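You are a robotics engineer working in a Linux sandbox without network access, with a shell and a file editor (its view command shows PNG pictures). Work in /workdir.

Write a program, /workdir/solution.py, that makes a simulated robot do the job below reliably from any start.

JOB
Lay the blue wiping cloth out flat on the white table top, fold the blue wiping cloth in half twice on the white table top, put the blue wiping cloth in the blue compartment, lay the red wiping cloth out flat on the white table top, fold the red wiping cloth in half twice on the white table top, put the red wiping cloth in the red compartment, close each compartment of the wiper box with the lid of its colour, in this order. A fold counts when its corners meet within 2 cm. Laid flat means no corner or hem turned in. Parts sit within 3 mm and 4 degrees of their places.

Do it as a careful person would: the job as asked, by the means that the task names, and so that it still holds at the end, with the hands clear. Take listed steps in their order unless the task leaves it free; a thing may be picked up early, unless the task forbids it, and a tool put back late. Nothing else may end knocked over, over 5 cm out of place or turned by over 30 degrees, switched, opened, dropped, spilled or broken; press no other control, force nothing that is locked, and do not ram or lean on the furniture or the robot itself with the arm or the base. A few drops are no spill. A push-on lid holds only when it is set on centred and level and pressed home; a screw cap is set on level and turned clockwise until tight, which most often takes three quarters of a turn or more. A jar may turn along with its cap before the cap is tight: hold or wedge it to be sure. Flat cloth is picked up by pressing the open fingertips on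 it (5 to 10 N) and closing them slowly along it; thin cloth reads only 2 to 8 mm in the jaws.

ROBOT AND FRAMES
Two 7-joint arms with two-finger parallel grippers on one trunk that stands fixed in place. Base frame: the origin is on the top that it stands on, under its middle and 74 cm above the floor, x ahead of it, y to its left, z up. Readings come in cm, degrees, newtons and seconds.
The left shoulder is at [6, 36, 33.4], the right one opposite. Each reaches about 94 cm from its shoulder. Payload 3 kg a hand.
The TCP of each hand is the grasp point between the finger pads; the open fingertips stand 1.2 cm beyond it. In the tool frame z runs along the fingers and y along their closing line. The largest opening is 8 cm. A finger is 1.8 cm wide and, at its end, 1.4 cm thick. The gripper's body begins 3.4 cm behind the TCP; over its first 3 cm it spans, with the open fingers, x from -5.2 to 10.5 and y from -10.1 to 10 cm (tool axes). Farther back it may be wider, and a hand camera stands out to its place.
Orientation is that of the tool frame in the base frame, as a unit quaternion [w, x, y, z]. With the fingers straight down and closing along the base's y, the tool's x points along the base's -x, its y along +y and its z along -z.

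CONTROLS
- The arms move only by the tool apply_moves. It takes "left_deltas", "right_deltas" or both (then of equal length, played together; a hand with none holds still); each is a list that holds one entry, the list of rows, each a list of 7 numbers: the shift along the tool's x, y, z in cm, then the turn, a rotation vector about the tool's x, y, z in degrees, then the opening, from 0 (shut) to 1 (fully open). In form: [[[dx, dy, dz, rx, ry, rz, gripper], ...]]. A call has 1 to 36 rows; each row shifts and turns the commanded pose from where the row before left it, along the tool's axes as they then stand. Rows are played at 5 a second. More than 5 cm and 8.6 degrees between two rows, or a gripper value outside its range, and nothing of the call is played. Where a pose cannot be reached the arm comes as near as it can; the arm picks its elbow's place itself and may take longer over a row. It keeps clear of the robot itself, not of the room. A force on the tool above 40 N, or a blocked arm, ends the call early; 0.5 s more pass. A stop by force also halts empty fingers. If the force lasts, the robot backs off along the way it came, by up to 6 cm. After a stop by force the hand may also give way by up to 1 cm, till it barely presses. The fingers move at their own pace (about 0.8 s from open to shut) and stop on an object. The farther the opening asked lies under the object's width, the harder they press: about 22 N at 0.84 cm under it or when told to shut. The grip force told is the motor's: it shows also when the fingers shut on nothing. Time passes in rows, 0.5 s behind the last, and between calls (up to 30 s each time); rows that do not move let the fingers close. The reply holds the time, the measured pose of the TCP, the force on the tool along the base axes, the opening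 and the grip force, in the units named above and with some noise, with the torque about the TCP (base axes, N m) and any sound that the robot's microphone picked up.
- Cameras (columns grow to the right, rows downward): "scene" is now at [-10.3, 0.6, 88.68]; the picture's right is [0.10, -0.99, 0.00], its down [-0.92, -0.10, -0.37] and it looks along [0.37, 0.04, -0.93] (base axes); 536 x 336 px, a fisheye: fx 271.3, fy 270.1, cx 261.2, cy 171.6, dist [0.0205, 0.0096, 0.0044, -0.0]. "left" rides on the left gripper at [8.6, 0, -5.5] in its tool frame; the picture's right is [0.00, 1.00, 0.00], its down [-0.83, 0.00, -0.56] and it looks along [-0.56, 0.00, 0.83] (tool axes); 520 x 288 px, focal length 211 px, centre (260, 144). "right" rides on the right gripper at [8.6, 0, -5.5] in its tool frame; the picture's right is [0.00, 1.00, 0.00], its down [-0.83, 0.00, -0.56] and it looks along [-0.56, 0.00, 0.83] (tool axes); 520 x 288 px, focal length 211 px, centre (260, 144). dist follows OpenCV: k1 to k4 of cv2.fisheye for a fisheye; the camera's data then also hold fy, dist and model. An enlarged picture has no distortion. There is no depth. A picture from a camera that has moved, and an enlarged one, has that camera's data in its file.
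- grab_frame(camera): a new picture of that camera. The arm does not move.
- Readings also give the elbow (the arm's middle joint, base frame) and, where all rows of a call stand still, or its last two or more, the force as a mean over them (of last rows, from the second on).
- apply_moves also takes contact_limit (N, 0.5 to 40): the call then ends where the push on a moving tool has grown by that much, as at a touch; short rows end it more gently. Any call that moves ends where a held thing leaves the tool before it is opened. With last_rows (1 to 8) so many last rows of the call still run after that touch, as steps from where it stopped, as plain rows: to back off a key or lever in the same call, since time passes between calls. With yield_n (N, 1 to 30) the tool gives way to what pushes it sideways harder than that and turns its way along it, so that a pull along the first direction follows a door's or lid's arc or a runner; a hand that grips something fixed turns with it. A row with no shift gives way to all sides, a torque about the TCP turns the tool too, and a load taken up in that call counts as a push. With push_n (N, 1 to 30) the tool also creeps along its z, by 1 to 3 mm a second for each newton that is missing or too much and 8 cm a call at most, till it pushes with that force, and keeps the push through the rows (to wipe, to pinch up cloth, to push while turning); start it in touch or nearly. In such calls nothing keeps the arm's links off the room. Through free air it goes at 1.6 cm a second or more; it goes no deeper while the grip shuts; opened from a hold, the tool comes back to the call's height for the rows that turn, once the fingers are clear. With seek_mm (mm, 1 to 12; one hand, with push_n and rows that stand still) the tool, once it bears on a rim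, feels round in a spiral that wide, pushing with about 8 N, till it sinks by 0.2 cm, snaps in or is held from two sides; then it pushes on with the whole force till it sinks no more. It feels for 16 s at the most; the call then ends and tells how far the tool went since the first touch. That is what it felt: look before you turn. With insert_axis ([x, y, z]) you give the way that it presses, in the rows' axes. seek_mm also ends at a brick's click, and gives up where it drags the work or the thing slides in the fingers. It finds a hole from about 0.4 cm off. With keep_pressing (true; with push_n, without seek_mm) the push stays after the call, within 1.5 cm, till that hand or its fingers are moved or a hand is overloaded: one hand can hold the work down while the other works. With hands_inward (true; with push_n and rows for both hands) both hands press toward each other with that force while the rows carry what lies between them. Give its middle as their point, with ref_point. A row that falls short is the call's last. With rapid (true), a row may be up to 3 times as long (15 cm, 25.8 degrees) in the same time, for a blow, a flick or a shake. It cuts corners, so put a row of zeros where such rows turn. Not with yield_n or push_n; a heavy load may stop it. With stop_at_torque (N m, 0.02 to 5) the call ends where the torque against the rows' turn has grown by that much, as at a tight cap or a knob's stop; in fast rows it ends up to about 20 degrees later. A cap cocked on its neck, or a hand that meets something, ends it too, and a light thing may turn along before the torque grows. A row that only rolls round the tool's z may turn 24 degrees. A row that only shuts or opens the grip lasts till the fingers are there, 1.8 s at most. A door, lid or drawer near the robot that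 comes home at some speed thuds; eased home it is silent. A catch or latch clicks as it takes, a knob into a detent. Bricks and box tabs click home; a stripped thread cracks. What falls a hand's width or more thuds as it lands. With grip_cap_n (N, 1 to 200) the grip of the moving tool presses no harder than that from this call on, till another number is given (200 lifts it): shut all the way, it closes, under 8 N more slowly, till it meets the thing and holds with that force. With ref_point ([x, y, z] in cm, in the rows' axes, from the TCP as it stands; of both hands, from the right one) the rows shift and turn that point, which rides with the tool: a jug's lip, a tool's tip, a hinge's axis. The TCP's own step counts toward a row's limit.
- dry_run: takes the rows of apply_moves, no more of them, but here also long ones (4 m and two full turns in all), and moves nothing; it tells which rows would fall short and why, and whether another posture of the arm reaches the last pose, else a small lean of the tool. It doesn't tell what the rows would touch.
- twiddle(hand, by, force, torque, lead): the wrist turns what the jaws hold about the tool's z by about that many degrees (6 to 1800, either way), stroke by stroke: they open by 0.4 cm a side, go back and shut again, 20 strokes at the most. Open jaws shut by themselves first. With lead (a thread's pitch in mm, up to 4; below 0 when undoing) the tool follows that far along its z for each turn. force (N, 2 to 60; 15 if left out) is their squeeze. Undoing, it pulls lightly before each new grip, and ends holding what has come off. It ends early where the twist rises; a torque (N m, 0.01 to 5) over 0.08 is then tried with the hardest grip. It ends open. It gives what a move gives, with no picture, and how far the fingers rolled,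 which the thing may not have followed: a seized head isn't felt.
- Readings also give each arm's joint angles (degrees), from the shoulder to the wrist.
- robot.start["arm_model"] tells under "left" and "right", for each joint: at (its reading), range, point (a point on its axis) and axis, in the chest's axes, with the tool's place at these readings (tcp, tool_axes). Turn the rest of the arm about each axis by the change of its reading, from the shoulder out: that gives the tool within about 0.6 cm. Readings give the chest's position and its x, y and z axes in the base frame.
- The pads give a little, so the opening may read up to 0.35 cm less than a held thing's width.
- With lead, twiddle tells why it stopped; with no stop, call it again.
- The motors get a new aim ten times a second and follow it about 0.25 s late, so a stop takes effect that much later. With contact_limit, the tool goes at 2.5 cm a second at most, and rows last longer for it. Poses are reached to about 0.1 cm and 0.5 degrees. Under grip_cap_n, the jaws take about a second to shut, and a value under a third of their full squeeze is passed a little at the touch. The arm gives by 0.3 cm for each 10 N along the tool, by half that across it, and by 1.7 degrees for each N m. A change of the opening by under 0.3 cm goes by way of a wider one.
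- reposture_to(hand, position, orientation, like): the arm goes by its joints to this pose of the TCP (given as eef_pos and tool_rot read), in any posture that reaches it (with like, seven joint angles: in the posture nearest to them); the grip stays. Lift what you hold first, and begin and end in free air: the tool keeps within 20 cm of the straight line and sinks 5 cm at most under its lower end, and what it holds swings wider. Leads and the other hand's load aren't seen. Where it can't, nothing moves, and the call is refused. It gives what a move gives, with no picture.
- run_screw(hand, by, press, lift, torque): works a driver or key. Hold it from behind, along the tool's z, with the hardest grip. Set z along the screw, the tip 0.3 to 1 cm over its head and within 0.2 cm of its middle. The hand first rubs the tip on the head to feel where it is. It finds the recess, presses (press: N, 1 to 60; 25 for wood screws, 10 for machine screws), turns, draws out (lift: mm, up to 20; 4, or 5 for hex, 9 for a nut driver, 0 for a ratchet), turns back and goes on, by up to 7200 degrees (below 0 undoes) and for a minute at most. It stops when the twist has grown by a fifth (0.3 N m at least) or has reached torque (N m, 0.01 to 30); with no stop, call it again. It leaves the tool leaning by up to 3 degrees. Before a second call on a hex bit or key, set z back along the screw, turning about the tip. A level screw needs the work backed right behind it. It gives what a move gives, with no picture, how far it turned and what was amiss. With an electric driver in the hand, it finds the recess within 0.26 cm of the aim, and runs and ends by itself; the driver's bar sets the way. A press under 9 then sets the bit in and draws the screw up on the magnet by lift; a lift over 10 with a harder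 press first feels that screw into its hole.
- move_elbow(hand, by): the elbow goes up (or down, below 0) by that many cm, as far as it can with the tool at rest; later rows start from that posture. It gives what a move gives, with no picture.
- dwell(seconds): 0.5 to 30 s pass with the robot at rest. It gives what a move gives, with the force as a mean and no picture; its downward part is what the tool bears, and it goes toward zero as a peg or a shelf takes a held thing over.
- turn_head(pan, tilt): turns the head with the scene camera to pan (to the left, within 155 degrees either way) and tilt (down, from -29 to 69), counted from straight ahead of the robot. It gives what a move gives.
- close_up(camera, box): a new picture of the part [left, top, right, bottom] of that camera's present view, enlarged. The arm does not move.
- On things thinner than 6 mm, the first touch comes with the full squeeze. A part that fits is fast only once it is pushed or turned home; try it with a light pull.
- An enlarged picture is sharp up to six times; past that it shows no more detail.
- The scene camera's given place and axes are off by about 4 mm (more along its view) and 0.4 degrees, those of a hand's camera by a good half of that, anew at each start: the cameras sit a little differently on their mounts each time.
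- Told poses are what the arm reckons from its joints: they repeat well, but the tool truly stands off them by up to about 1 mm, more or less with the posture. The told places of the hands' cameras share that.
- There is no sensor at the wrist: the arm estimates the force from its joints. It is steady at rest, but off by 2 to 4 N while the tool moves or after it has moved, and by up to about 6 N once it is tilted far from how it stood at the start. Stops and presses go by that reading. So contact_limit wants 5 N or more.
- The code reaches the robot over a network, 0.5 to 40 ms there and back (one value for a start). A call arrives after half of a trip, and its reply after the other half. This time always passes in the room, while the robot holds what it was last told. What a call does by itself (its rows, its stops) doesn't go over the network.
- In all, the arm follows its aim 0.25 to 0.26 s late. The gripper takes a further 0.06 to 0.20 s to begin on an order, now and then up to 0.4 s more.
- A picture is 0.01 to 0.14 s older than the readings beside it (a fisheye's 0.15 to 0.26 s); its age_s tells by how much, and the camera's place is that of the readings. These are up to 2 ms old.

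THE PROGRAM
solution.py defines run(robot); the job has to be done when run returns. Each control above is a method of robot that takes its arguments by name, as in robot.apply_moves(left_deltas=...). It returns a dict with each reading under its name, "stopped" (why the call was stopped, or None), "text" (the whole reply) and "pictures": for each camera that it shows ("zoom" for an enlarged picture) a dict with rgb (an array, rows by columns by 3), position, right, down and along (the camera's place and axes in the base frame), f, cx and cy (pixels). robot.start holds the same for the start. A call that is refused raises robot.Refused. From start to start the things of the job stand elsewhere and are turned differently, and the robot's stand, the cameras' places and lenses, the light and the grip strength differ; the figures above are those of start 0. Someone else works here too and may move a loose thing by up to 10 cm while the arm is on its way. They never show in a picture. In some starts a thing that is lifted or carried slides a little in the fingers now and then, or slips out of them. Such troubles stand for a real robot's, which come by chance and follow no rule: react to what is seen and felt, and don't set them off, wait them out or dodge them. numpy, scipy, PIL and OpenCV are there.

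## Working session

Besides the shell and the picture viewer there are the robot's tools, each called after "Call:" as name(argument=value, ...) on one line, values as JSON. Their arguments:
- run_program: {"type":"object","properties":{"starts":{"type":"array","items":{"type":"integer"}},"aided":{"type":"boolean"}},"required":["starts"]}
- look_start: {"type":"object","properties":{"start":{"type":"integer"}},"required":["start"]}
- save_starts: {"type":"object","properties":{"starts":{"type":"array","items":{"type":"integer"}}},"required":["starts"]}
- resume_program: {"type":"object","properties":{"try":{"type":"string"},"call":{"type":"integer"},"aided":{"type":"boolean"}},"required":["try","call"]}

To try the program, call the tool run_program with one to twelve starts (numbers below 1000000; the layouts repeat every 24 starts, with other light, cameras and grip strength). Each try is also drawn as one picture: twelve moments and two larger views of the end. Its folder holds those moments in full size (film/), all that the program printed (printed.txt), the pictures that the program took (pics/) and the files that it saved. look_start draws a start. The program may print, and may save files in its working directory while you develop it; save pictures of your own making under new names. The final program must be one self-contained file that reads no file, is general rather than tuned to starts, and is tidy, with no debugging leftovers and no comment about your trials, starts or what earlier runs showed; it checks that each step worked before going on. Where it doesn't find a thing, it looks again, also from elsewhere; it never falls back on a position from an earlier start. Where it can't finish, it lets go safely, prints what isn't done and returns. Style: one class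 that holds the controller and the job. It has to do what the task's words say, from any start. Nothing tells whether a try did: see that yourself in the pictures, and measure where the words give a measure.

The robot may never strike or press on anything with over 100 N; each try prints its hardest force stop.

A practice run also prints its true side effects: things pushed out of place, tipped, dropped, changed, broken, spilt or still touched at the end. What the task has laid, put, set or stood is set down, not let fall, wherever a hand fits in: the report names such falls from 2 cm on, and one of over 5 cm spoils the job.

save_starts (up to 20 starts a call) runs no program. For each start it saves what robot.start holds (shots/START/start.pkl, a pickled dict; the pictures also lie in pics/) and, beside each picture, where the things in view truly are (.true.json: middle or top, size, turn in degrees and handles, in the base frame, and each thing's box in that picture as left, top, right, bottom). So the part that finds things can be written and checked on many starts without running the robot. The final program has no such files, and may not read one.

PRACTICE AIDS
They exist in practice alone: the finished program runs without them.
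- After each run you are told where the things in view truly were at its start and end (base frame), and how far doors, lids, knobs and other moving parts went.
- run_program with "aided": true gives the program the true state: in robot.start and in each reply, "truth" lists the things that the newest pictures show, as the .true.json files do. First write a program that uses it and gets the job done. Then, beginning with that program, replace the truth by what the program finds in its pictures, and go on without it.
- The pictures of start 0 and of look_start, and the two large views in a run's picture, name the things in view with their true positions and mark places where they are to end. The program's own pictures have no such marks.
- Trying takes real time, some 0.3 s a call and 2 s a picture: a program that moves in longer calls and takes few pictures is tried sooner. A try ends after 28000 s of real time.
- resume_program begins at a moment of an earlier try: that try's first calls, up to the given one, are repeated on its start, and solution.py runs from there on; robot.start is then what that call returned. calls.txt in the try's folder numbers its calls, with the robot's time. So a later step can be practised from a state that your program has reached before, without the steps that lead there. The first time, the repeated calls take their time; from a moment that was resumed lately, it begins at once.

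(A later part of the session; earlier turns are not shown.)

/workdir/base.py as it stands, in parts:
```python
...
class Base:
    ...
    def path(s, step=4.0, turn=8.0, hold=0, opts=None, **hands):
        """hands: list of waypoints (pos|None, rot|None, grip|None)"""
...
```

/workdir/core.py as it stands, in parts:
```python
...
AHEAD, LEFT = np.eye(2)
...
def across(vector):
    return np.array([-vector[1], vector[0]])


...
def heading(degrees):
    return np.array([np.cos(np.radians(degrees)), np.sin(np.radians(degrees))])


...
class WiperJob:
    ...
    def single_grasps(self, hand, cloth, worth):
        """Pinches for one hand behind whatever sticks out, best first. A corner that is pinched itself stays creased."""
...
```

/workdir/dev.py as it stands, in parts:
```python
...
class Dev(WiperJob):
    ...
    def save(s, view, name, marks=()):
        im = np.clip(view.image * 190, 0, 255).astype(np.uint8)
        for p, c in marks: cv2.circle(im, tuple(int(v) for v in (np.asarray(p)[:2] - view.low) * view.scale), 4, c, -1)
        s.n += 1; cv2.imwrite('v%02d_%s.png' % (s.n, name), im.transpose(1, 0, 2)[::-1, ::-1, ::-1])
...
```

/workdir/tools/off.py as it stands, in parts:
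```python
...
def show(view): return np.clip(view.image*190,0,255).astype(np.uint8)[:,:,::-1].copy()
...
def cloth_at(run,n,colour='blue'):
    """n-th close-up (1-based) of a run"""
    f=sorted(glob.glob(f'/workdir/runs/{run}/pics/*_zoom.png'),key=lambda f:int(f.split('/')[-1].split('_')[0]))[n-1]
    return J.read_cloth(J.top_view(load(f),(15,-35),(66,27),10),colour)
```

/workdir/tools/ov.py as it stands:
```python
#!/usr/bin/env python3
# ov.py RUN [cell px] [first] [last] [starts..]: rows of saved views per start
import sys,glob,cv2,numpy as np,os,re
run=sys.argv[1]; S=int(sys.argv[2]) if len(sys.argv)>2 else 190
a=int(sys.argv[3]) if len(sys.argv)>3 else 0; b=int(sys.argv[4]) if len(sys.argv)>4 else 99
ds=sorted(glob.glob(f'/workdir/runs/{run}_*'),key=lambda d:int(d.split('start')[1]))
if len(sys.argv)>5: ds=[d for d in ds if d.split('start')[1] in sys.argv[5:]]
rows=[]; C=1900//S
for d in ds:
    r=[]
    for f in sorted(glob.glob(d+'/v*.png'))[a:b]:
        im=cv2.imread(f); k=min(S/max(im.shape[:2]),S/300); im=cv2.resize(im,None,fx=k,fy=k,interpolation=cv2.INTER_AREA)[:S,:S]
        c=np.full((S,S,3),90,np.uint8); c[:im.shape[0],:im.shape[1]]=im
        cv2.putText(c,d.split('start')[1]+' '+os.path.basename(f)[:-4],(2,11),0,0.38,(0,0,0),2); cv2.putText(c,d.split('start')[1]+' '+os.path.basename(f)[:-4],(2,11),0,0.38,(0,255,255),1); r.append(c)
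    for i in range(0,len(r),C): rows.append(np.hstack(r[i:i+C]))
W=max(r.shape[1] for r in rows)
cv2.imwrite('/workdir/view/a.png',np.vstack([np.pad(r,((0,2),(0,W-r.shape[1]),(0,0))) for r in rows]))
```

```bash
cd /workdir && sed -n 255,610p core.py
```

```text
                        for line in self.outlines(view, self.painted(view, colour, 0.3), 120)] for colour in COLOURS)
        pairs = [pair for pair in product(blues, reds) if np.linalg.norm(pair[0] - pair[1] - PITCH * AHEAD) < 5]
        if not pairs:
            return False
        if not self.seats or all(np.linalg.norm(self.seats[colour].middle - middle) > 2.5
                                 for colour, middle in zip(COLOURS, pairs[0])):
            self.seats = {colour: SimpleNamespace(middle=middle, angle=0.0) for colour, middle in zip(COLOURS, pairs[0])}
        if self.table_end is None:
            view = self.top_view(self.scene, (50, self.lane - 20), (75, self.lane + 25), 4, height=0)
            bright = np.median(view.image.mean(2), 0)
            self.table_end = 50 + (np.argmax(bright[:-4] - bright[4:]) + 2) / 4
        return True

    # ------------------------------------------------------------------ seeing cloth

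    def mark_cloth(self, view, colour):
        """Add to a view where the cloth is, and where it is without the white lines of its check."""
        tint = self.tint(view, colour)
        view.mask = cv2.morphologyEx((tint > 0.2).astype(np.uint8), cv2.MORPH_CLOSE, disc(1.1 * view.scale))
        plain = (tint > 0.2) & (tint > 0.72 * cv2.morphologyEx(tint, cv2.MORPH_CLOSE, disc(1.3 * view.scale)))
        view.plain = cv2.morphologyEx(plain.astype(np.uint8), cv2.MORPH_OPEN, disc(0.7 * view.scale))
        return view

    def rough_outline(self, colour):
        view = self.top_view(self.scene, (5, -60), (self.table_end + 5, self.box_side - 0.5), 3, shift=self.scene_shift)
        outlines = self.outlines(view, self.mark_cloth(view, colour).mask, 40)
        return outlines[0] if outlines else None

    def find_cloth(self, colour):
        """A sharp top view of the cloth with its outline and its flat facets, or None."""
        for pan in (None, -35, 25, 0):
            if pan is not None:
                self.call("turn_head", pan=pan, tilt=58)
            self.survey()
            outline = self.rough_outline(colour)
            if outline is None:
                continue
            low, high = outline.min(0) - 4, outline.max(0) + 4
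            pixels = self.project(self.scene, np.c_[outline - self.scene_shift, np.zeros(len(outline))])
            size = np.array(self.scene["rgb"].shape[1::-1])
            half = min(np.ptp(pixels, axis=0).max() / 2 + 10, size[1] / 2)
            middle = np.clip((pixels.min(0) + pixels.max(0)) / 2, half, size - half)
            box = [int(value) for value in (*(middle - half), *(middle + half))]
            zoom = self.call("close_up", camera="scene", box=box)["pictures"]["zoom"]
            height = np.interp(cv2.contourArea(outline), [230, 430, 800], [1.0, 0.5, 0.2])
            cloth = self.read_cloth(self.top_view(zoom, low, high, 10, height, self.scene_shift), colour)
            if cloth:
                return cloth
        return None

    def read_cloth(self, view, colour):
        outlines = self.outlines(view, self.mark_cloth(view, colour).mask, 40)
        if not outlines:
            return None
        moments = cv2.moments(outlines[0])
        view.colour, view.outline, view.area = colour, outlines[0], moments["m00"]
        view.middle = np.array([moments["m10"], moments["m01"]]) / moments["m00"]
        view.facets = self.facets(view)
        return view

    def facets(self, view):
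        """The flat pieces of a cloth, largest first: whole squares of the check that share one lattice."""
        squares = []
        for outline in self.outlines(view, view.plain, 12):
            middle, sides, angle = cv2.minAreaRect(outline)
            if 3.5 < min(sides) and max(sides) < 5.4 and cv2.contourArea(outline) > 0.8 * sides[0] * sides[1]:
                squares.append((np.array(middle), angle))
        facets = []
        while squares:
            found = [(*squares.pop(), (0, 0))]
            for middle, angle, cell in found:
                for turn, (di, dj) in enumerate(((1, 0), (0, 1), (-1, 0), (0, -1))):
                    expected = middle + CELL * heading(angle + 90 * turn)
                    for index, (other, other_angle) in enumerate(squares):
                        other_angle = nearest_turn(other_angle, angle, 90)
                        if np.linalg.norm(other - expected) < 0.9 and abs(other_angle - angle) < 12:
                            found.append((squares.pop(index)[0], other_angle, (cell[0] + di, cell[1] + dj)))
                            break
            middles, angles, cells = (np.array(column) for column in zip(*found))
            seen, ideal = (middles - middles.mean(0)) @ [1, 1j], (cells - cells.mean(0)) @ [1, 1j]
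            first = heading(np.angle(seen @ ideal.conj(), deg=True) if len(found) > 1 else angles[0])
            axes = np.array([first, across(first)])
            facets.append(SimpleNamespace(axes=axes, cells=cells, middles=middles,
                                          origin=middles.mean(0) - CELL * cells.mean(0) @ axes))
        return sorted(facets, key=lambda facet: -len(facet.cells))

    def borders_table(self, cloth, middle, outward):
        """Whether bare table lies beyond that side of a square of the check."""
        band = [middle + depth * outward + along * across(outward) for depth in (3.2, 4.2) for along in (-1.5, 0, 1.5)]
        return self.sample(cloth, cloth.mask, np.array(band)).sum() <= 1

    def free_hems(self, cloth):
        """Rows of flat squares along the outline, with the way into the cloth and which ends are corners."""
        hems = []
        for facet in cloth.facets:
            for way in np.array([(1, 0), (0, 1), (-1, 0), (0, -1)]):
                outward = way @ facet.axes
                along = across(outward) * (1 if across(outward)[1] > 0 else -1)
                outermost = facet.middles[facet.cells @ way == (facet.cells @ way).max()]
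                row = sorted((m for m in outermost if self.borders_table(cloth, m, outward)), key=lambda m: m @ along)
                if row:
                    corners = [self.borders_table(cloth, row[0], -along), self.borders_table(cloth, row[-1], along)]
                    hems.append(SimpleNamespace(row=row, inward=-outward, along=along, corners=corners, facet=facet))
        return hems

    def rectangle(self, cloth, cells):
        """Where the largest facet lies if it spans that many squares, and how far the outline strays from that."""
        if not cloth.facets:
            return None
        facet = cloth.facets[0]
        span = np.ptp(facet.cells, axis=0) + 1
        if sorted(span) != sorted(cells):
            return None
        middle = facet.origin + CELL * (facet.cells.min(0) + facet.cells.max(0)) / 2 @ facet.axes
        border = [np.roll([side, along], k) for k in (0, 1) for side in (-1, 1) for along in np.linspace(-1, 1, 31)]
        border = middle + (border * (span * CELL / 2 - 0.25)) @ facet.axes
        # Hems stand up a little, so the scene camera sees them farther off than the squares.
        depths = np.array([cv2.pointPolygonTest(cloth.outline, tuple(point + 0.3 * AHEAD), True) for point in border])
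        return SimpleNamespace(middle=middle, axes=facet.axes[np.argsort(-span)], squares=len(facet.cells),
                               border=border, depths=depths, lack=-depths.min(), excess=depths.max())

    def layers(self, cloth):
        """1 for a cloth that lies flat, 2 and 4 for one that is neatly folded once and twice, else 0."""
        for layers, cells, lack, excess in ((1, (6, 6), 1.2, 2.0), (2, (6, 3), 1.3, 1.4), (4, (3, 3), 1.4, 1.7)):
            shape = self.rectangle(cloth, cells)
            if shape and shape.squares >= 32 / layers and shape.lack < lack and shape.excess < excess:
                return layers
        return 0

    # ------------------------------------------------------------------ handling cloth

    def grasp_pose(self, hand, xy, closing, yaw_near=None, lean=(0, 0), gap=4):
        """The pose above a pinch that closes along that line, or None where the hand cannot work."""
        yaw = nearest_turn(bearing(closing) - 90, -70 * SIDE[hand] if yaw_near is None else yaw_near, 180)
        body = max((x * heading(yaw) + y * across(heading(yaw)))[1] for x in (-10.5, 5.2) for y in (-10, 10))
        easy = self.easy_lean(hand, xy)
        if (not 19 < np.linalg.norm(xy - SHOULDER[hand]) < 76 or abs(easy @ unit(closing)) > 12
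                or xy[0] > self.table_end - 2 or xy[1] + body > self.box_side):
            return None
        return pose(xy, 10, yaw, easy @ heading(yaw) * heading(yaw) + lean, gap)

    def cloth_shift(self, hand, cloth):
        """How well the hand's camera knows the cloth again, and how far off from where the scene camera saw it."""
        xy = self.aim[hand][:2]
        view = self.mark_cloth(self.top_view(self.picture(hand), xy - 7, xy + 7, 10, cloth.height), cloth.colour)
        steps = np.arange(-95, 95) / 10
        expected = self.sample(cloth, cloth.plain, xy + np.stack(np.meshgrid(steps, steps), -1))
        blurred = [cv2.GaussianBlur(layer.astype(np.float32), (0, 0), 2.5) for layer in (expected, view.plain)]
        _, likeness, _, place = cv2.minMaxLoc(cv2.matchTemplate(*blurred, cv2.TM_CCOEFF_NORMED))
        return likeness, 2.5 - np.array(place) / 10

    def pinch(self, grasps, cloth=None, thickness=0.0, press=True, draw=0):
        """Press the open fingertips on the cloth and shut them; with a view of it, check and trim the aim first."""
        if not self.travel(grasps):
            return False
        spots = {hand: grasp[:2] for hand, grasp in grasps.items()}
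        if cloth:
            sightings = [self.cloth_shift(hand, cloth) for hand in grasps]
            likeness, shift = max(sightings, key=lambda sighting: sighting[0])
            if likeness < 0.7 or min(sighting[0] for sighting in sightings) < 0.55:
                return False
            spots = {hand: xy + shift for hand, xy in spots.items()}
            self.scene_shift = np.clip(self.scene_shift + 0.5 * shift, -2, 2)
        self.move({hand: [pose(xy, TOUCH + thickness + 3), pose(z=TOUCH + thickness + 0.4)] for hand, xy in spots.items()},
                  step=3)
        heights = {hand: TOUCH + thickness - 0.2 for hand in grasps}
        for _ in range(8 * press):
            self.move({hand: [pose(z=z)] for hand, z in heights.items()}, step=0.3)
            gives = {hand: self.position(hand)[2] - self.aim[hand][2] for hand in grasps}
            if all(0.15 < give < 0.35 for give in gives.values()):
                break
            heights = {hand: max(1.0, self.position(hand)[2] - 0.25) for hand in grasps}
        for _ in range(4):
            if self.move({hand: [pose(spots[hand] + draw, gap=0)] for hand in grasps}, step=0.3):
                break
            self.move({hand: [pose(z=self.position(hand)[2] + 0.1, gap=0)] for hand in grasps})
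        self.move({hand: [pose(z=self.position(hand)[2] + 1.5, gap=0)] for hand in grasps})
        return self.holding(grasps)

    def holding(self, hands):
        return all(self.width(hand) > EMPTY for hand in hands)

    def let_go(self):
        """Set whatever the hands still hold down on the work place, and open them."""
        shut = [hand for hand in HANDS if self.aim[hand][6] < 1]
        if not shut:
            return
        if any(self.holding([hand]) and self.aim[hand][2] > 7 for hand in shut):
            shift = (self.table_end - 20, self.lane) - np.mean([self.aim[hand][:2] for hand in shut], 0)
            self.move({hand: [pose(self.aim[hand][:2] + shift), pose(z=5)] for hand in shut}, step=3)
        self.move({hand: [pose(gap=6), pose(z=max(self.aim[hand][2], 10))] for hand in shut})

    def pair_paths(self, end, way, profile, splay=0):
        """Both hands abreast, as far apart as they are, along (distance before the end, height, lean, gap)."""
        apart = self.aim["left"][:2] - self.aim["right"][:2]
        turn = nearest_turn(bearing(across(way)) - bearing(apart), 0, 360)
        half = np.linalg.norm(apart) / 2 - 0.05
        return {hand: [pose(end - before * way + SIDE[hand] * half * across(way), z, self.aim[hand][3] + turn,
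                            lean * way + SIDE[hand] * splay * across(way), gap)
                       for before, z, lean, gap in profile] for hand in HANDS}

    def carry_pair(self, middle, z, way, lean, splay=0):
        """Lift what both hands hold and turn it, evenly taut, until they stand abreast across that way."""
        start = (self.aim["left"] + self.aim["right"]) / 2
        apart = self.aim["left"][:2] - self.aim["right"][:2]
        turn = nearest_turn(bearing(across(way)) - bearing(apart), 0, 360)
        paths = {hand: [] for hand in HANDS}
        for share in np.linspace(0, 1, 7)[1:]:
            spoke = heading(bearing(apart) + share * turn)
            centre = start[:2] + share ** 1.5 * (middle - start[:2])
            for hand in HANDS:
                paths[hand].append(pose(centre + SIDE[hand] * (np.linalg.norm(apart) / 2 - 0.1) * spoke,
                                        np.interp(share, [0, 0.67], [start[2], z]), self.aim[hand][3] + share * turn,
                                        share * lean * way + SIDE[hand] * splay * spoke
                                        + (1 - share) * start[4:6]))
        return self.move(paths, hold=3) and self.holding(HANDS)

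    @staticmethod
    def arm_room(right, left):
        """How near either hand comes to the line from the other shoulder to its hand."""
        shares = np.linspace(0, 1, 40)[:, None]
        return min(np.linalg.norm(SHOULDER[hand] + shares * (own - SHOULDER[hand]) - other, axis=1).min()
                   for hand, own, other in (("right", right, left), ("left", left, right)))

    def hem_plan(self, hem):
        """Pinches for both hands on a free hem, well apart and clear of its corners; None if there is no room."""
        length = (hem.row[-1] - hem.row[0]) @ hem.along
        corners = np.logical_or(hem.corners, length > 22.5)
        insets = np.where(corners, 2.2, -1.3)
        spots = [middle - 1.4 * hem.inward + inset * hem.along
                 for middle, inset in zip((hem.row[0], hem.row[-1]), insets * (1, -1))]
        right, left = max(spots, spots[::-1], key=lambda pair: self.arm_room(*pair))
        room, along = self.arm_room(right, left), unit(left - right)
        splay = np.clip(2 * (21 - room), 0, 15)
        yaw = nearest_turn(bearing(along), 90, 360)
        grasps = {hand: self.grasp_pose(hand, xy, hem.inward, yaw - 90 - 90 * SIDE[hand], SIDE[hand] * splay * along)
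                  for hand, xy in zip(HANDS, (right, left))}
        if room < (12 if along[1] > 0.5 and right[0] + left[0] > 72 else 13.8):
            return None
        if any(grasp is None for grasp in grasps.values()):
            return None
        aside = (insets[1] - insets[0]) * (hem.along @ along) * 1.5      # lays a whole side hem where both hands reach it
        return SimpleNamespace(grasps=grasps, splay=splay, aside=aside, flips=hem.inward @ across(along) < 0,
                               worth=length + len(hem.row) + 4 * sum(hem.corners) + 2 * along[1])

    def spread(self, share=1.0, splay=0, aside=0):
        """Let the cloth hang between both hands and draw it out over the table."""
        apart = np.linalg.norm(self.aim["left"][:2] - self.aim["right"][:2])
        lean = np.interp(apart, [28, 40], [20, 32])
        end = np.array([self.table_end - 37 + 31 * share, self.lane + 1 + aside])
        lay = [(share * before, 1.3 + share * height, np.interp(height, [15, 29], [20, lean]), 0) for before, height in LAY]
        if not (self.carry_pair(end - lay[0][0] * AHEAD, lay[0][1] + 3, AHEAD, lean, splay)
                and self.move(self.pair_paths(end, AHEAD, lay, splay), step=3)):
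            return False
        return self.move(self.pair_paths(end, AHEAD, [(-0.5, 2.4, 20, 3), (-6, 2.2, 15, 3)], splay), step=1.2)

    def single_grasps(self, hand, cloth, worth):
        """Pinches for one hand behind whatever sticks out, best first. A corner that is pinched itself stays creased."""
        grasps = []
        corners = [hem.row[end] for hem in self.free_hems(cloth) for end in (0, -1) if hem.corners[end]]
        for tip in cv2.convexHull(cv2.approxPolyDP(cloth.outline, 1.0, True))[:, 0]:
            ring = tip + 5.5 * heading(np.arange(0, 360, 5)).T
            covered = ring[self.sample(cloth, cloth.mask, ring) > 0]
            if len(covered) < 6:
                continue
            inward = unit(covered.mean(0) - tip)
            grasp = self.grasp_pose(hand, tip + 5.5 * inward, across(inward), self.outward_yaw(hand, inward), gap=3.6)
            sure = any(np.linalg.norm(tip - corner) < 4.5 for corner in corners)
            if grasp is not None and worth(tip) > 0:
                grasps.append((worth(tip) + 5 * sure - 0.3 * max(18, len(covered)) + 3 * self.chance.random(), grasp))
        return [grasp for _, grasp in sorted(grasps, key=lambda entry: -entry[0])]

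    @staticmethod
    def outward_yaw(hand, inward):
        """The yaw that has the hand's camera over the tip of the cloth, as far as the wrist turns."""
        return -SIDE[hand] * np.clip(nearest_turn(-SIDE[hand] * bearing(inward), 70, 360), 20, 120)

    def open_up(self, cloth):
        """Trail the cloth out from one of its tips, take its tail in the other hand and spread it crosswise."""
        grasps = self.single_grasps("right", cloth, lambda tip: np.linalg.norm(tip - cloth.middle + 3 * LEFT))
        if not grasps or not self.pinch({"right": grasps[0]}, thickness=0.3):
            return False
        end = np.array([self.table_end - 16, self.lane - 25])
        trail = [pose(end + 1.5 * before * LEFT, 1.3 + 1.3 * height) for before, height in LAY]
        hang = [pose((max(grasps[0][0], 44), grasps[0][1]), 20, lean=(0, 0)),
                pose(end + 25 * LEFT, 43, 90), pose(trail[0][:2], 41)]
        if not (self.move({"right": hang}, step=4, hold=4) and self.move({"right": trail}, step=3.5)):
            return False
        cloth = self.find_cloth(cloth.colour)
        tails = cloth and self.single_grasps("left", cloth, lambda tip: np.linalg.norm(tip - end) - 25)
        return bool(tails) and self.pinch({"left": tails[0]}, thickness=0.2) and self.spread(share=0.9)

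    def stroke(self, square):
        """Stroke outward over each place where the edge of a nearly flat cloth is turned in."""
        done = []
        for depth, point in sorted(zip(square.depths, square.border), key=lambda entry: entry[0]):
            if depth > -1.2 or any(np.linalg.norm(point - other) < 8 for other in done):
                continue
            done.append(point)
            outward = unit(point - square.middle)
            hand = min(HANDS, key=lambda hand: abs(np.linalg.norm(point - SHOULDER[hand]) - 50))
            start = self.grasp_pose(hand, point - min(16, 5 - 2 * depth) * outward, across(outward), gap=0)
            if start is not None and self.travel({hand: start}):
                self.move({hand: [pose(z=TOUCH + 1)]})
                self.move({hand: [pose(z=TOUCH + 0.2), pose(point + outward), pose(z=3)]}, step=0.8)
            self.park()
        return bool(done)

    def clear_work_place(self, colour, cloth):
        """Set the other cloth aside if it is in the way and there is room; tell whether anything was tried."""
        outline = self.rough_outline(colour)
        aside = np.array([self.table_end - 17, self.lane - 42])
        if outline is None or not ((outline[:, 0] > 18) & (outline[:, 1] > self.lane - 26)).any():
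            return False
        if cloth.outline[:, 1].min() < self.lane - 31 or cloth.middle[1] < self.lane - 12:
            return False
        spot = outline.mean(0)
        spot = SHOULDER["right"] + unit(spot - SHOULDER["right"]) * max(21, np.linalg.norm(spot - SHOULDER["right"]))
        if self.pinch({"right": self.grasp_pose("right", spot, across(spot - SHOULDER["right"]), 40, gap=7)}, thickness=0.4, press=False):
            via = SHOULDER["right"] + 24 * AHEAD
            self.move({"right": [pose(z=12), pose(via, 14, 0, self.easy_lean("right", via) * 1.2),
                                 pose(aside + 4 * AHEAD, 14, lean=(0, 0)), pose(aside, 5)]})
        return True

    def smooth(self, cloth, misses):
        """Spread the cloth from a free hem, turned over if it is nearly flat; open it up if it shows no such hem."""
        plans = list(filter(None, map(self.hem_plan, self.free_hems(cloth))))
        if not plans or misses > 2:
            return self.open_up(cloth)
        nearly_flat = bool(self.rectangle(cloth, (6, 6)))
        plan = max(plans, key=lambda plan: plan.worth + 12 * nearly_flat * plan.flips
                   + 6 * (1 + misses + nearly_flat) * self.chance.random())
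        return self.pinch(plan.grasps, cloth) and self.spread(splay=plan.splay, aside=plan.aside)

    def fold(self, cloth, middle, crease, reach, gap, thickness, end, way):
        """Lift the cloth by both ends of its middle line and lay the two hanging halves down together."""
        crease = crease * np.sign(crease[1])
        splay = np.clip(2 * (21 - 2 * reach), 0, 15)
        grasps = {hand: self.grasp_pose(hand, middle + reach * SIDE[hand] * crease, across(crease),
                                        bearing(crease) - 90 - 90 * SIDE[hand], splay * SIDE[hand] * crease, gap)
                  for hand in HANDS}
        lay = [(before, max(z, 2.6 + 2 * thickness), lean, 0) for before, z, lean in FOLD_LAY]
        leave = [(-ahead, z + 2 * thickness, lean, 3.2) for ahead, z, lean in ((0.5, 2.6, 25), (3, 2.4, 10), (7, 2.3, 0))]
        return (all(grasp is not None for grasp in grasps.values()) and self.pinch(grasps, cloth, thickness)
                and self.carry_pair(end - lay[0][0] * way, 17, way, 10, splay)
                and self.move(self.pair_paths(end, way, lay, splay), step=2)
                and self.move(self.pair_paths(end, way, leave, splay), step=1.5))

    def fold_across(self, cloth):
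        square = self.rectangle(cloth, (6, 6))
        crease = max(square.axes, key=lambda axis: abs(axis[1]))
        return self.fold(cloth, square.middle, crease, 13.2, 4, 0, np.array([self.table_end - 16, self.lane + 7]), heading(50))

    def fold_again(self, cloth):
        strip = self.rectangle(cloth, (6, 3))
        self.spine = AHEAD
```

View /workdir/start0/pics/000_scene.png

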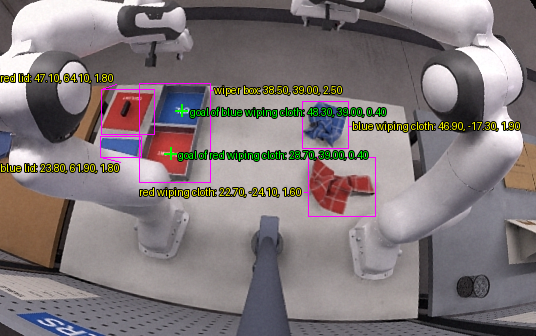

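View /workdir/view/a.png

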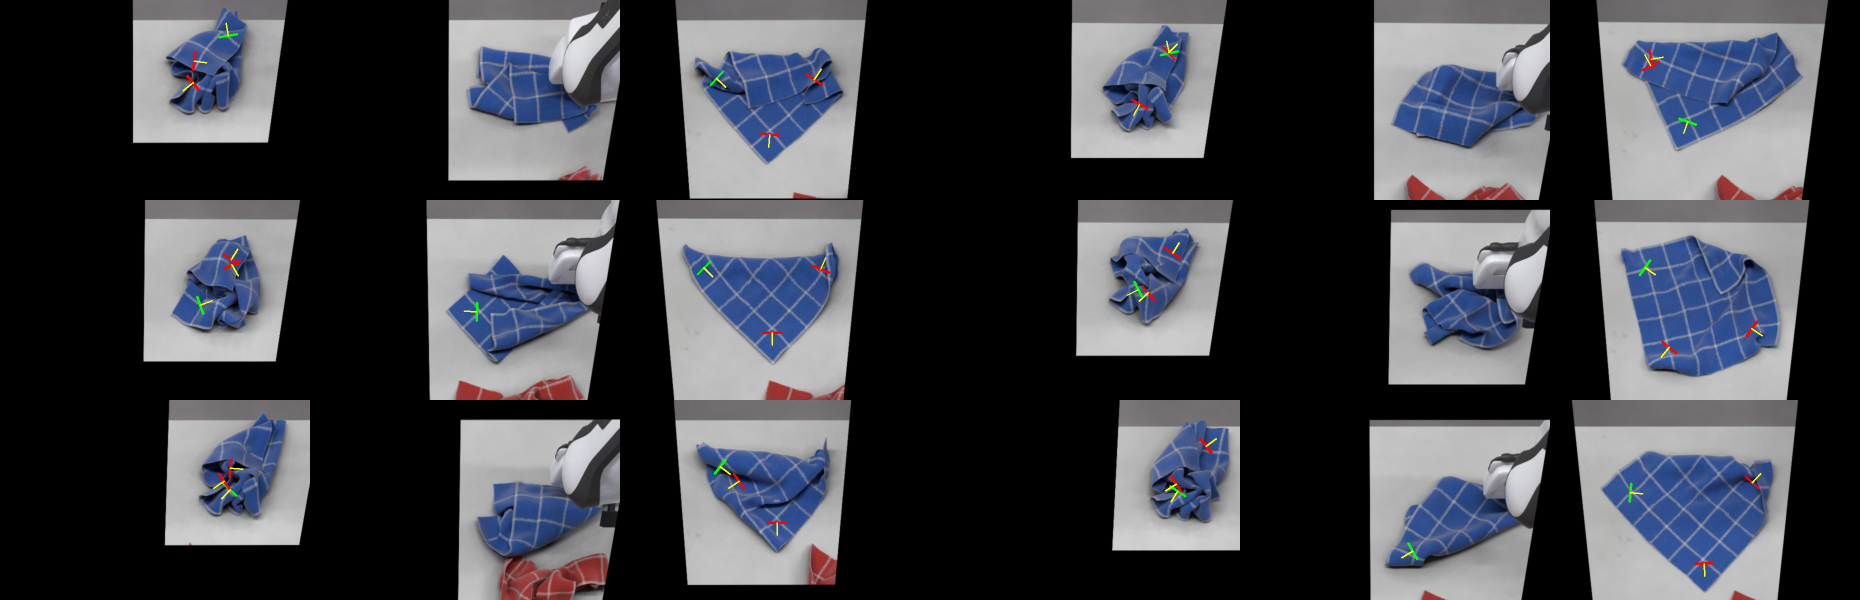

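```bash
cd /workdir && ls runs | tr '\n' ' '; ls tools; ls shots; cat start0/pics/000_scene.true.json 2>/dev/null | head -50; nproc
```

```text
003_start0 004_start0 004_start1 004_start12 004_start6 005_start6 006_start6 007_start6 008_start6 009_start6 010_start6 011_start6 012_start6 013_start6 014_start6 015_start6 016_start6 017_start6 018_start6 019_start0 019_start1 019_start2 019_start3 019_start4 019_start5 020_start1 020_start2 020_start3 020_start4 020_start5 020_start7 020_start8 020_start9 021_start0 022_start0 023_start0 024_start0 025_start0 026_start1 026_start10 026_start11 026_start13 026_start18 026_start2 026_start3 026_start4 026_start5 026_start7 026_start8 026_start9 027_start4 028_start18 029_start18 ed.py
exp_pad.py
flatstat.py
kin.py
last.sh
lg.sh
m.py
off.py
ov.py
overview.py
rect.py
rl.py
setrun.py
0
1
10
11
12
13
14
15
16
17
18
19
2
20
21
22
23
3
4
5
6
7
8
9
2
```

```bash
cd /workdir && python3 - <<'EOF'
import sys; sys.path.insert(0,'tools'); from ed import *
s=Src()
s.rep("""            if grasp is not None and worth(tip) > 0:
                grasps.append((worth(tip) + 5 * sure - 0.3 * max(18, len(covered)) + 3 * self.chance.random(), grasp))""",
"""            if grasp is not None and np.linalg.norm(grasp[:2] - origin) > least:
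                worth = np.linalg.norm(tip - origin) + 4 * sure - 0.12 * max(18, len(covered))
                grasps.append((worth + 2 * self.chance.random(), grasp))""")
s.rep("""    def single_grasps(self, hand, cloth, worth):
        \"\"\"Pinches for one hand behind whatever sticks out, best first. A corner that is pinched itself stays creased.\"\"\"""",
"""    def single_grasps(self, hand, cloth, origin, least=0):
        \"\"\"Pinches behind the tips that lie far from the origin, best first. A corner that is pinched itself stays creased.\"\"\"""")
s.rep("""self.single_grasps("right", cloth, lambda tip: np.linalg.norm(tip - cloth.middle + 3 * LEFT))""","""self.single_grasps("right", cloth, cloth.middle + 2 * LEFT)""")
s.rep("""self.single_grasps("left", cloth, lambda tip: np.linalg.norm(tip - end) - 25)""","""self.single_grasps("left", cloth, end, 15)""")
s.save()
EOF
cat > /tmp/t.py <<'EOF'
import sys; sys.path.insert(0,'/workdir/tools'); from off import *
rows=[]
for st in (1,2,3,4,5,7):
    r=[]
    for n in (1,2,3):
        c=cloth_at(f'026_start{st}',n); im=show(c)
        g=J.single_grasps('left',c,np.array([46,-26.8]),15) if n==2 else J.single_grasps('right',c,c.middle+2*LEFT)
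        for i,p in enumerate(g[:3]):
            u=(p[:2]-c.low)*10; d=across(heading(p[3]))*18
            cv2.line(im,tuple((u-d).astype(int)),tuple((u+d).astype(int)),(0,255,0) if i==0 else (0,0,255),4)
        r.append(cv2.resize(up(im),(310,255)))
    rows.append(np.hstack(r))
cv2.imwrite('/workdir/view/a.png',np.vstack([np.hstack(rows[i:i+2]) for i in (0,2,4)]))
EOF
python3 /tmp/t.py
```

```text
(no output)
```

View /workdir/view/a.png

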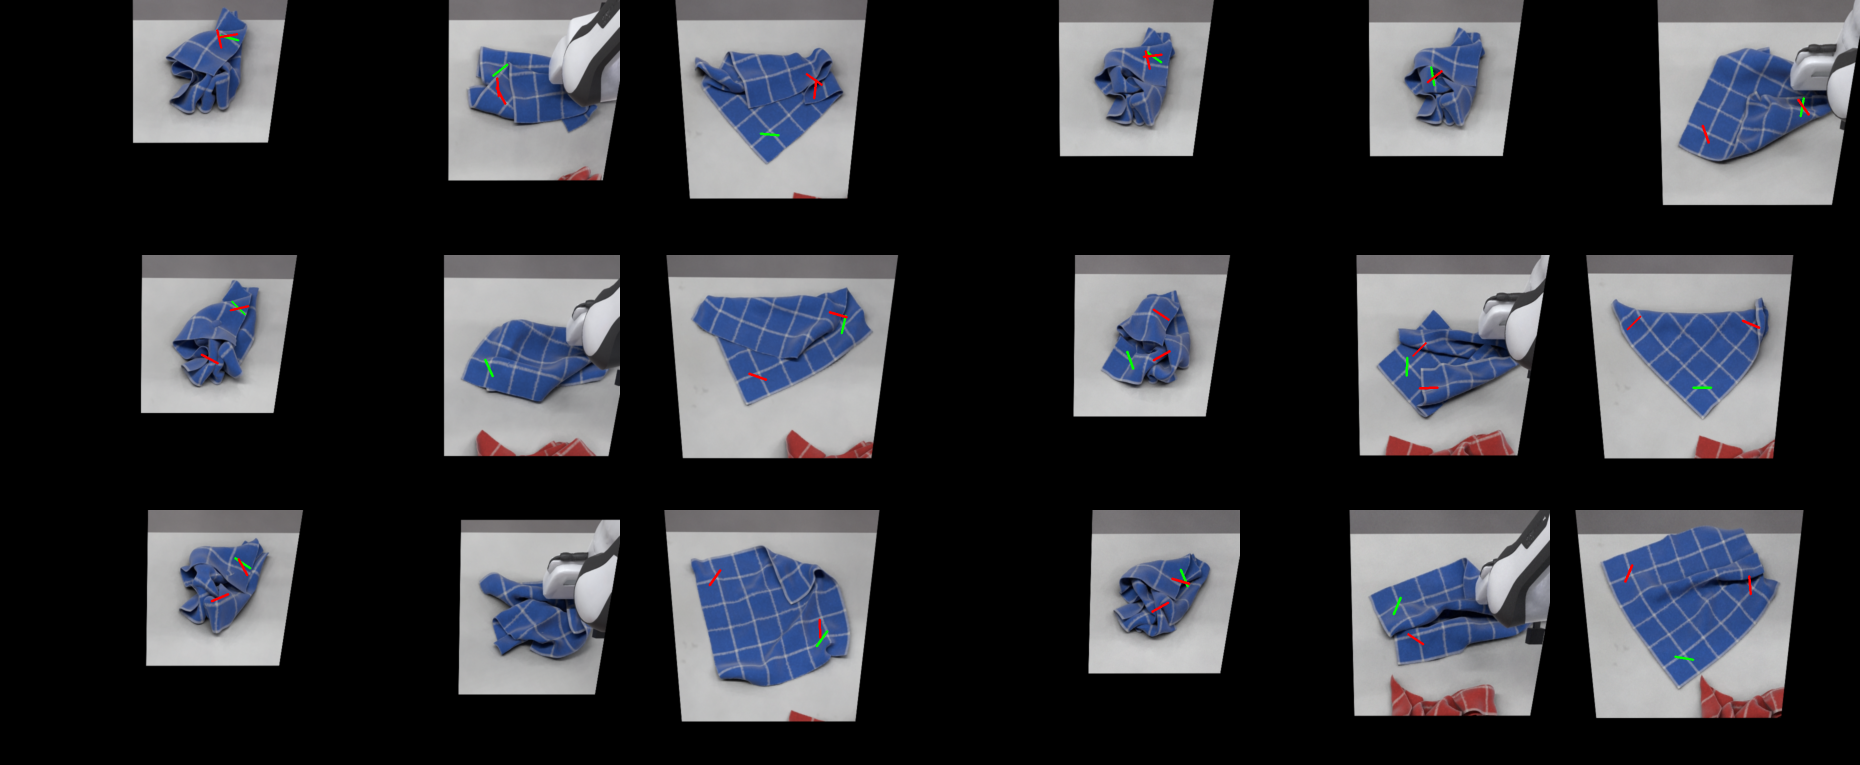

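Call:
run_program(starts=[1,3,4,7,9,18], aided=true)

```text
start 1: the program ran to its end; ended at 802 s after 392 calls; force stops 0; side effects: none; picture: runs/030_start1/film.png
truly, at the start (base frame, cm): blue wiping cloth middle [51.4, -15.1, 1.9], its own corners [[49.2, -16.6, 0.1], [44.0, -8.7, 3.9], [46.9, -15.3, 5.4], [61.7, -17.9, 0.1]], 24% lying open; white table top top [19.5, 11.0, 0.0], turned 90.0 degrees; blue compartment top [48.3, 39.0, 0.4], turned 90.0 degrees; red wiping cloth middle [23.0, -21.0, 1.5], its own corners [[28.2, -31.5, 0.1], [26.8, -21.5, 0.1], [27.2, -8.1, 0.1], [13.8, -19.2, 0.1]], 33% lying open; red compartment top [28.7, 39.0, 0.4], turned 90.0 degrees; blue lid middle [25.6, 62.5, 1.8], turned 88.0 degrees; red lid middle [50.6, 64.0, 1.8], turned 90.0 degrees; wiper box middle [38.5, 39.0, 2.5], turned 90.0 degrees
truly, at the end (base frame, cm): blue wiping cloth middle [48.6, 40.7, 0.9], its own corners [[56.7, 34.0, 1.7], [55.4, 33.3, 1.4], [54.6, 33.0, 0.5], [55.1, 34.7, 0.5]], 27% lying open; white table top top [19.5, 11.0, 0.0], turned 90.0 degrees; blue compartment top [48.3, 39.0, 0.4], turned 90.0 degrees; red wiping cloth middle [50.0, -0.3, 0.6], its own corners [[38.7, -3.0, 0.1], [45.1, -8.0, 1.2], [45.9, -9.1, 0.4], [41.6, -4.1, 1.9]], 31% lying open; red compartment top [28.7, 39.0, 0.4], turned 90.0 degrees; blue lid middle [25.6, 62.5, 1.8], turned 88.0 degrees; red lid middle [50.6, 64.0, 1.8], turned 90.0 degrees; wiper box middle [38.5, 39.0, 2.5], turned 90.0 degrees

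start 3: the program ran to its end; ended at 425 s after 208 calls; force stops 0; side effects: none; picture: runs/030_start3/film.png
truly, at the start (base frame, cm): blue wiping cloth middle [48.5, -15.3, 1.8], its own corners [[47.1, -16.9, 0.1], [41.3, -9.3, 3.0], [44.9, -18.1, 5.2], [58.4, -21.1, 0.1]], 25% lying open; white table top top [19.5, 11.0, 0.0], turned 90.0 degrees; blue compartment top [48.3, 39.0, 0.4], turned 90.0 degrees; red wiping cloth middle [22.5, -16.7, 1.5], its own corners [[23.2, -27.4, 0.1], [26.2, -18.1, 0.1], [31.3, -6.5, 0.1], [14.7, -11.4, 0.1]], 32% lying open; red compartment top [28.7, 39.0, 0.4], turned 90.0 degrees; blue lid middle [14.7, 65.6, 1.8], turned 129.0 degrees; red lid middle [48.7, 61.6, 1.8], turned 94.0 degrees
truly, at the end (base frame, cm): blue wiping cloth middle [48.9, -3.6, 0.8], its own corners [[50.9, -20.2, 0.2], [36.8, -9.5, 0.1], [47.9, 14.1, 3.2], [40.7, 2.0, 0.6]], 48% lying open; white table top top [19.5, 11.0, 0.0], turned 90.0 degrees; blue compartment top [48.3, 39.0, 0.4], turned 90.0 degrees; red wiping cloth middle [48.8, -46.7, 2.1], its own corners [[46.0, -48.2, 0.1], [49.5, -41.6, 0.1], [59.6, -50.2, 0.1], [45.2, -38.7, 0.3]], 22% lying open; red compartment top [28.7, 39.0, 0.4], turned 90.0 degrees; red lid middle [48.7, 61.6, 1.8], turned 94.0 degrees; wiper box middle [38.5, 39.0, 2.5], turned 90.0 degrees

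start 4: the program ran to its end; ended at 335 s after 180 calls; force stops 0; side effects: none; picture: runs/030_start4/film.png
truly, at the start (base frame, cm): blue wiping cloth middle [47.4, -18.1, 1.9], its own corners [[46.9, -18.7, 0.1], [42.6, -7.7, 0.1], [44.3, -19.0, 5.0], [56.2, -20.0, 0.1]], 26% lying open; white table top top [19.5, 11.0, 0.0], turned 90.0 degrees; blue compartment top [48.3, 39.0, 0.4], turned 90.0 degrees; red wiping cloth middle [23.4, -16.2, 1.4], its own corners [[23.9, -26.2, 0.1], [26.6, -17.5, 0.1], [29.5, -3.4, 0.1], [12.9, -19.6, 0.1]], 32% lying open; red compartment top [28.7, 39.0, 0.4], turned 90.0 degrees; blue lid middle [15.4, 62.7, 1.8], turned 20.0 degrees; red lid middle [43.3, 73.7, 1.8], turned -37.0 degrees
truly, at the end (base frame, cm): blue wiping cloth middle [52.4, -0.9, 0.4], its own corners [[45.5, -8.5, 0.1], [46.7, -8.3, 0.4], [48.3, -9.4, 0.1], [47.9, -9.0, 0.1]], 27% lying open; white table top top [19.5, 11.0, 0.0], turned 90.0 degrees; blue compartment top [48.3, 39.0, 0.4], turned 90.0 degrees; red wiping cloth middle [48.1, -44.6, 2.4], its own corners [[44.0, -43.9, 0.1], [43.8, -38.5, 0.1], [56.6, -44.4, 0.1], [44.5, -47.1, 1.2]], 17% lying open; red compartment top [28.7, 39.0, 0.4], turned 90.0 degrees; red lid middle [43.3, 73.7, 1.8], turned -37.0 degrees; wiper box middle [38.5, 39.0, 2.5], turned 90.0 degrees

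start 7: the program ran to its end; ended at 551 s after 281 calls; force stops 0; side effects: none; picture: runs/030_start7/film.png
truly, at the start (base frame, cm): blue wiping cloth middle [48.4, -18.8, 1.7], its own corners [[48.5, -18.3, 0.1], [43.3, -11.8, 2.5], [46.1, -21.9, 3.9], [55.1, -26.7, 0.1]], 23% lying open; white table top top [19.5, 11.0, 0.0], turned 90.0 degrees; blue compartment top [48.3, 39.0, 0.4], turned 90.0 degrees; red wiping cloth middle [25.3, -14.1, 1.6], its own corners [[24.2, -23.5, 0.1], [27.6, -15.6, 0.1], [33.2, -4.1, 1.4], [15.5, -16.0, 0.3]], 24% lying open; red compartment top [28.7, 39.0, 0.4], turned 90.0 degrees; blue lid middle [17.5, 63.5, 1.8], turned -13.0 degrees; red lid middle [49.3, 62.2, 1.8], turned 87.0 degrees
truly, at the end (base frame, cm): blue wiping cloth middle [45.1, -15.7, 1.2], its own corners [[42.7, -13.7, 0.1], [45.1, -34.0, 0.1], [43.7, -8.3, 0.1], [44.8, 2.4, 0.1]], 45% lying open; white table top top [19.5, 11.0, 0.0], turned 90.0 degrees; blue compartment top [48.3, 39.0, 0.4], turned 90.0 degrees; red wiping cloth middle [48.2, -43.0, 1.9], its own corners [[42.9, -44.6, 0.1], [41.5, -40.0, 0.4], [52.0, -41.1, 0.1], [43.0, -41.7, 1.1]], 20% lying open; red compartment top [28.7, 39.0, 0.4], turned 90.0 degrees; red lid middle [49.3, 62.2, 1.8], turned 87.0 degrees; wiper box middle [38.5, 39.0, 2.5], turned 90.0 degrees

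start 9: the program ran to its end; ended at 361 s after 196 calls; force stops 0; side effects: none; picture: runs/030_start9/film.png
truly, at the start (base frame, cm): blue wiping cloth middle [50.2, -26.1, 1.7], its own corners [[49.1, -26.0, 0.1], [43.7, -20.5, 2.9], [46.5, -29.9, 2.8], [58.8, -31.2, 0.1]], 26% lying open; white table top top [19.5, 11.0, 0.0], turned 90.0 degrees; blue compartment top [48.3, 39.0, 0.4], turned 90.0 degrees; red wiping cloth middle [21.7, -18.7, 1.4], its own corners [[21.9, -28.8, 0.1], [24.4, -20.3, 0.1], [27.8, -5.5, 0.1], [11.5, -22.4, 0.1]], 33% lying open; red compartment top [28.7, 39.0, 0.4], turned 90.0 degrees; blue lid middle [18.3, 61.2, 1.8], turned 174.0 degrees; red lid middle [42.7, 61.8, 1.8], turned 80.0 degrees
truly, at the end (base frame, cm): blue wiping cloth middle [47.4, 2.0, 0.2], its own corners [[34.7, 18.5, 0.6], [31.1, -10.7, 0.3], [60.0, -14.4, 0.5], [61.9, 13.9, 1.7]], 99% lying open; white table top top [19.5, 11.0, 0.0], turned 90.0 degrees; blue compartment top [48.3, 39.0, 0.4], turned 90.0 degrees; red wiping cloth middle [47.3, -45.8, 2.3], its own corners [[48.3, -48.2, 0.1], [44.6, -39.0, 0.1], [56.4, -51.2, 0.1], [41.7, -45.0, 0.3]], 20% lying open; red compartment top [28.7, 39.0, 0.4], turned 90.0 degrees; red lid middle [42.7, 61.8, 1.8], turned 80.0 degrees; wiper box middle [38.5, 39.0, 2.5], turned 90.0 degrees

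start 18: the program ran to its end; ended at 399 s after 211 calls; force stops 0; side effects: none; picture: runs/030_start18/film.png
truly, at the start (base frame, cm): blue wiping cloth middle [50.0, -21.9, 1.8], its own corners [[48.2, -23.4, 0.1], [42.3, -17.9, 3.0], [46.3, -26.2, 4.1], [59.8, -25.7, 0.1]], 23% lying open; white table top top [19.5, 6.0, 0.0], turned 90.0 degrees; blue compartment top [48.3, 34.0, 0.4], turned 90.0 degrees; red wiping cloth middle [27.4, -21.9, 1.5], its own corners [[26.3, -31.5, 0.1], [30.1, -24.1, 0.1], [35.2, -10.4, 0.1], [16.8, -22.9, 0.3]], 31% lying open; red compartment top [28.7, 34.0, 0.4], turned 90.0 degrees; blue lid middle [21.3, 57.2, 1.8], turned 71.0 degrees; red lid middle [48.8, 57.0, 1.8], turned 89.0 degrees; folded blue t-shirt middle [37.5, 104.2, 2.9], turned 91.0 degrees
truly, at the end (base frame, cm): blue wiping cloth middle [43.0, -0.8, 0.2], its own corners [[56.2, -16.1, 1.4], [27.6, -14.0, 0.1], [29.5, 14.7, 0.6], [57.9, 12.6, 1.5]], 97% lying open; white table top top [19.5, 6.0, 0.0], turned 90.0 degrees; blue compartment top [48.3, 34.0, 0.4], turned 90.0 degrees; red wiping cloth middle [47.9, -48.2, 2.2], its own corners [[46.4, -50.4, 0.1], [43.7, -45.4, 0.1], [59.7, -48.3, 0.1], [44.8, -50.7, 0.3]], 20% lying open; red compartment top [28.7, 34.0, 0.4], turned 90.0 degrees; blue lid middle [21.3, 57.2, 1.8], turned 71.0 degrees; red lid middle [48.8, 57.0, 1.8], turned 89.0 degrees; wiper box middle [38.5, 34.0, 2.5], turned 90.0 degrees
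```

```bash
cd /workdir && python3 tools/ov.py 030 158 0 99 1 3 4 && cp view/a.png view/b.png && python3 tools/ov.py 030 158 0 99 7 9 18
```

```text
(no output)
```

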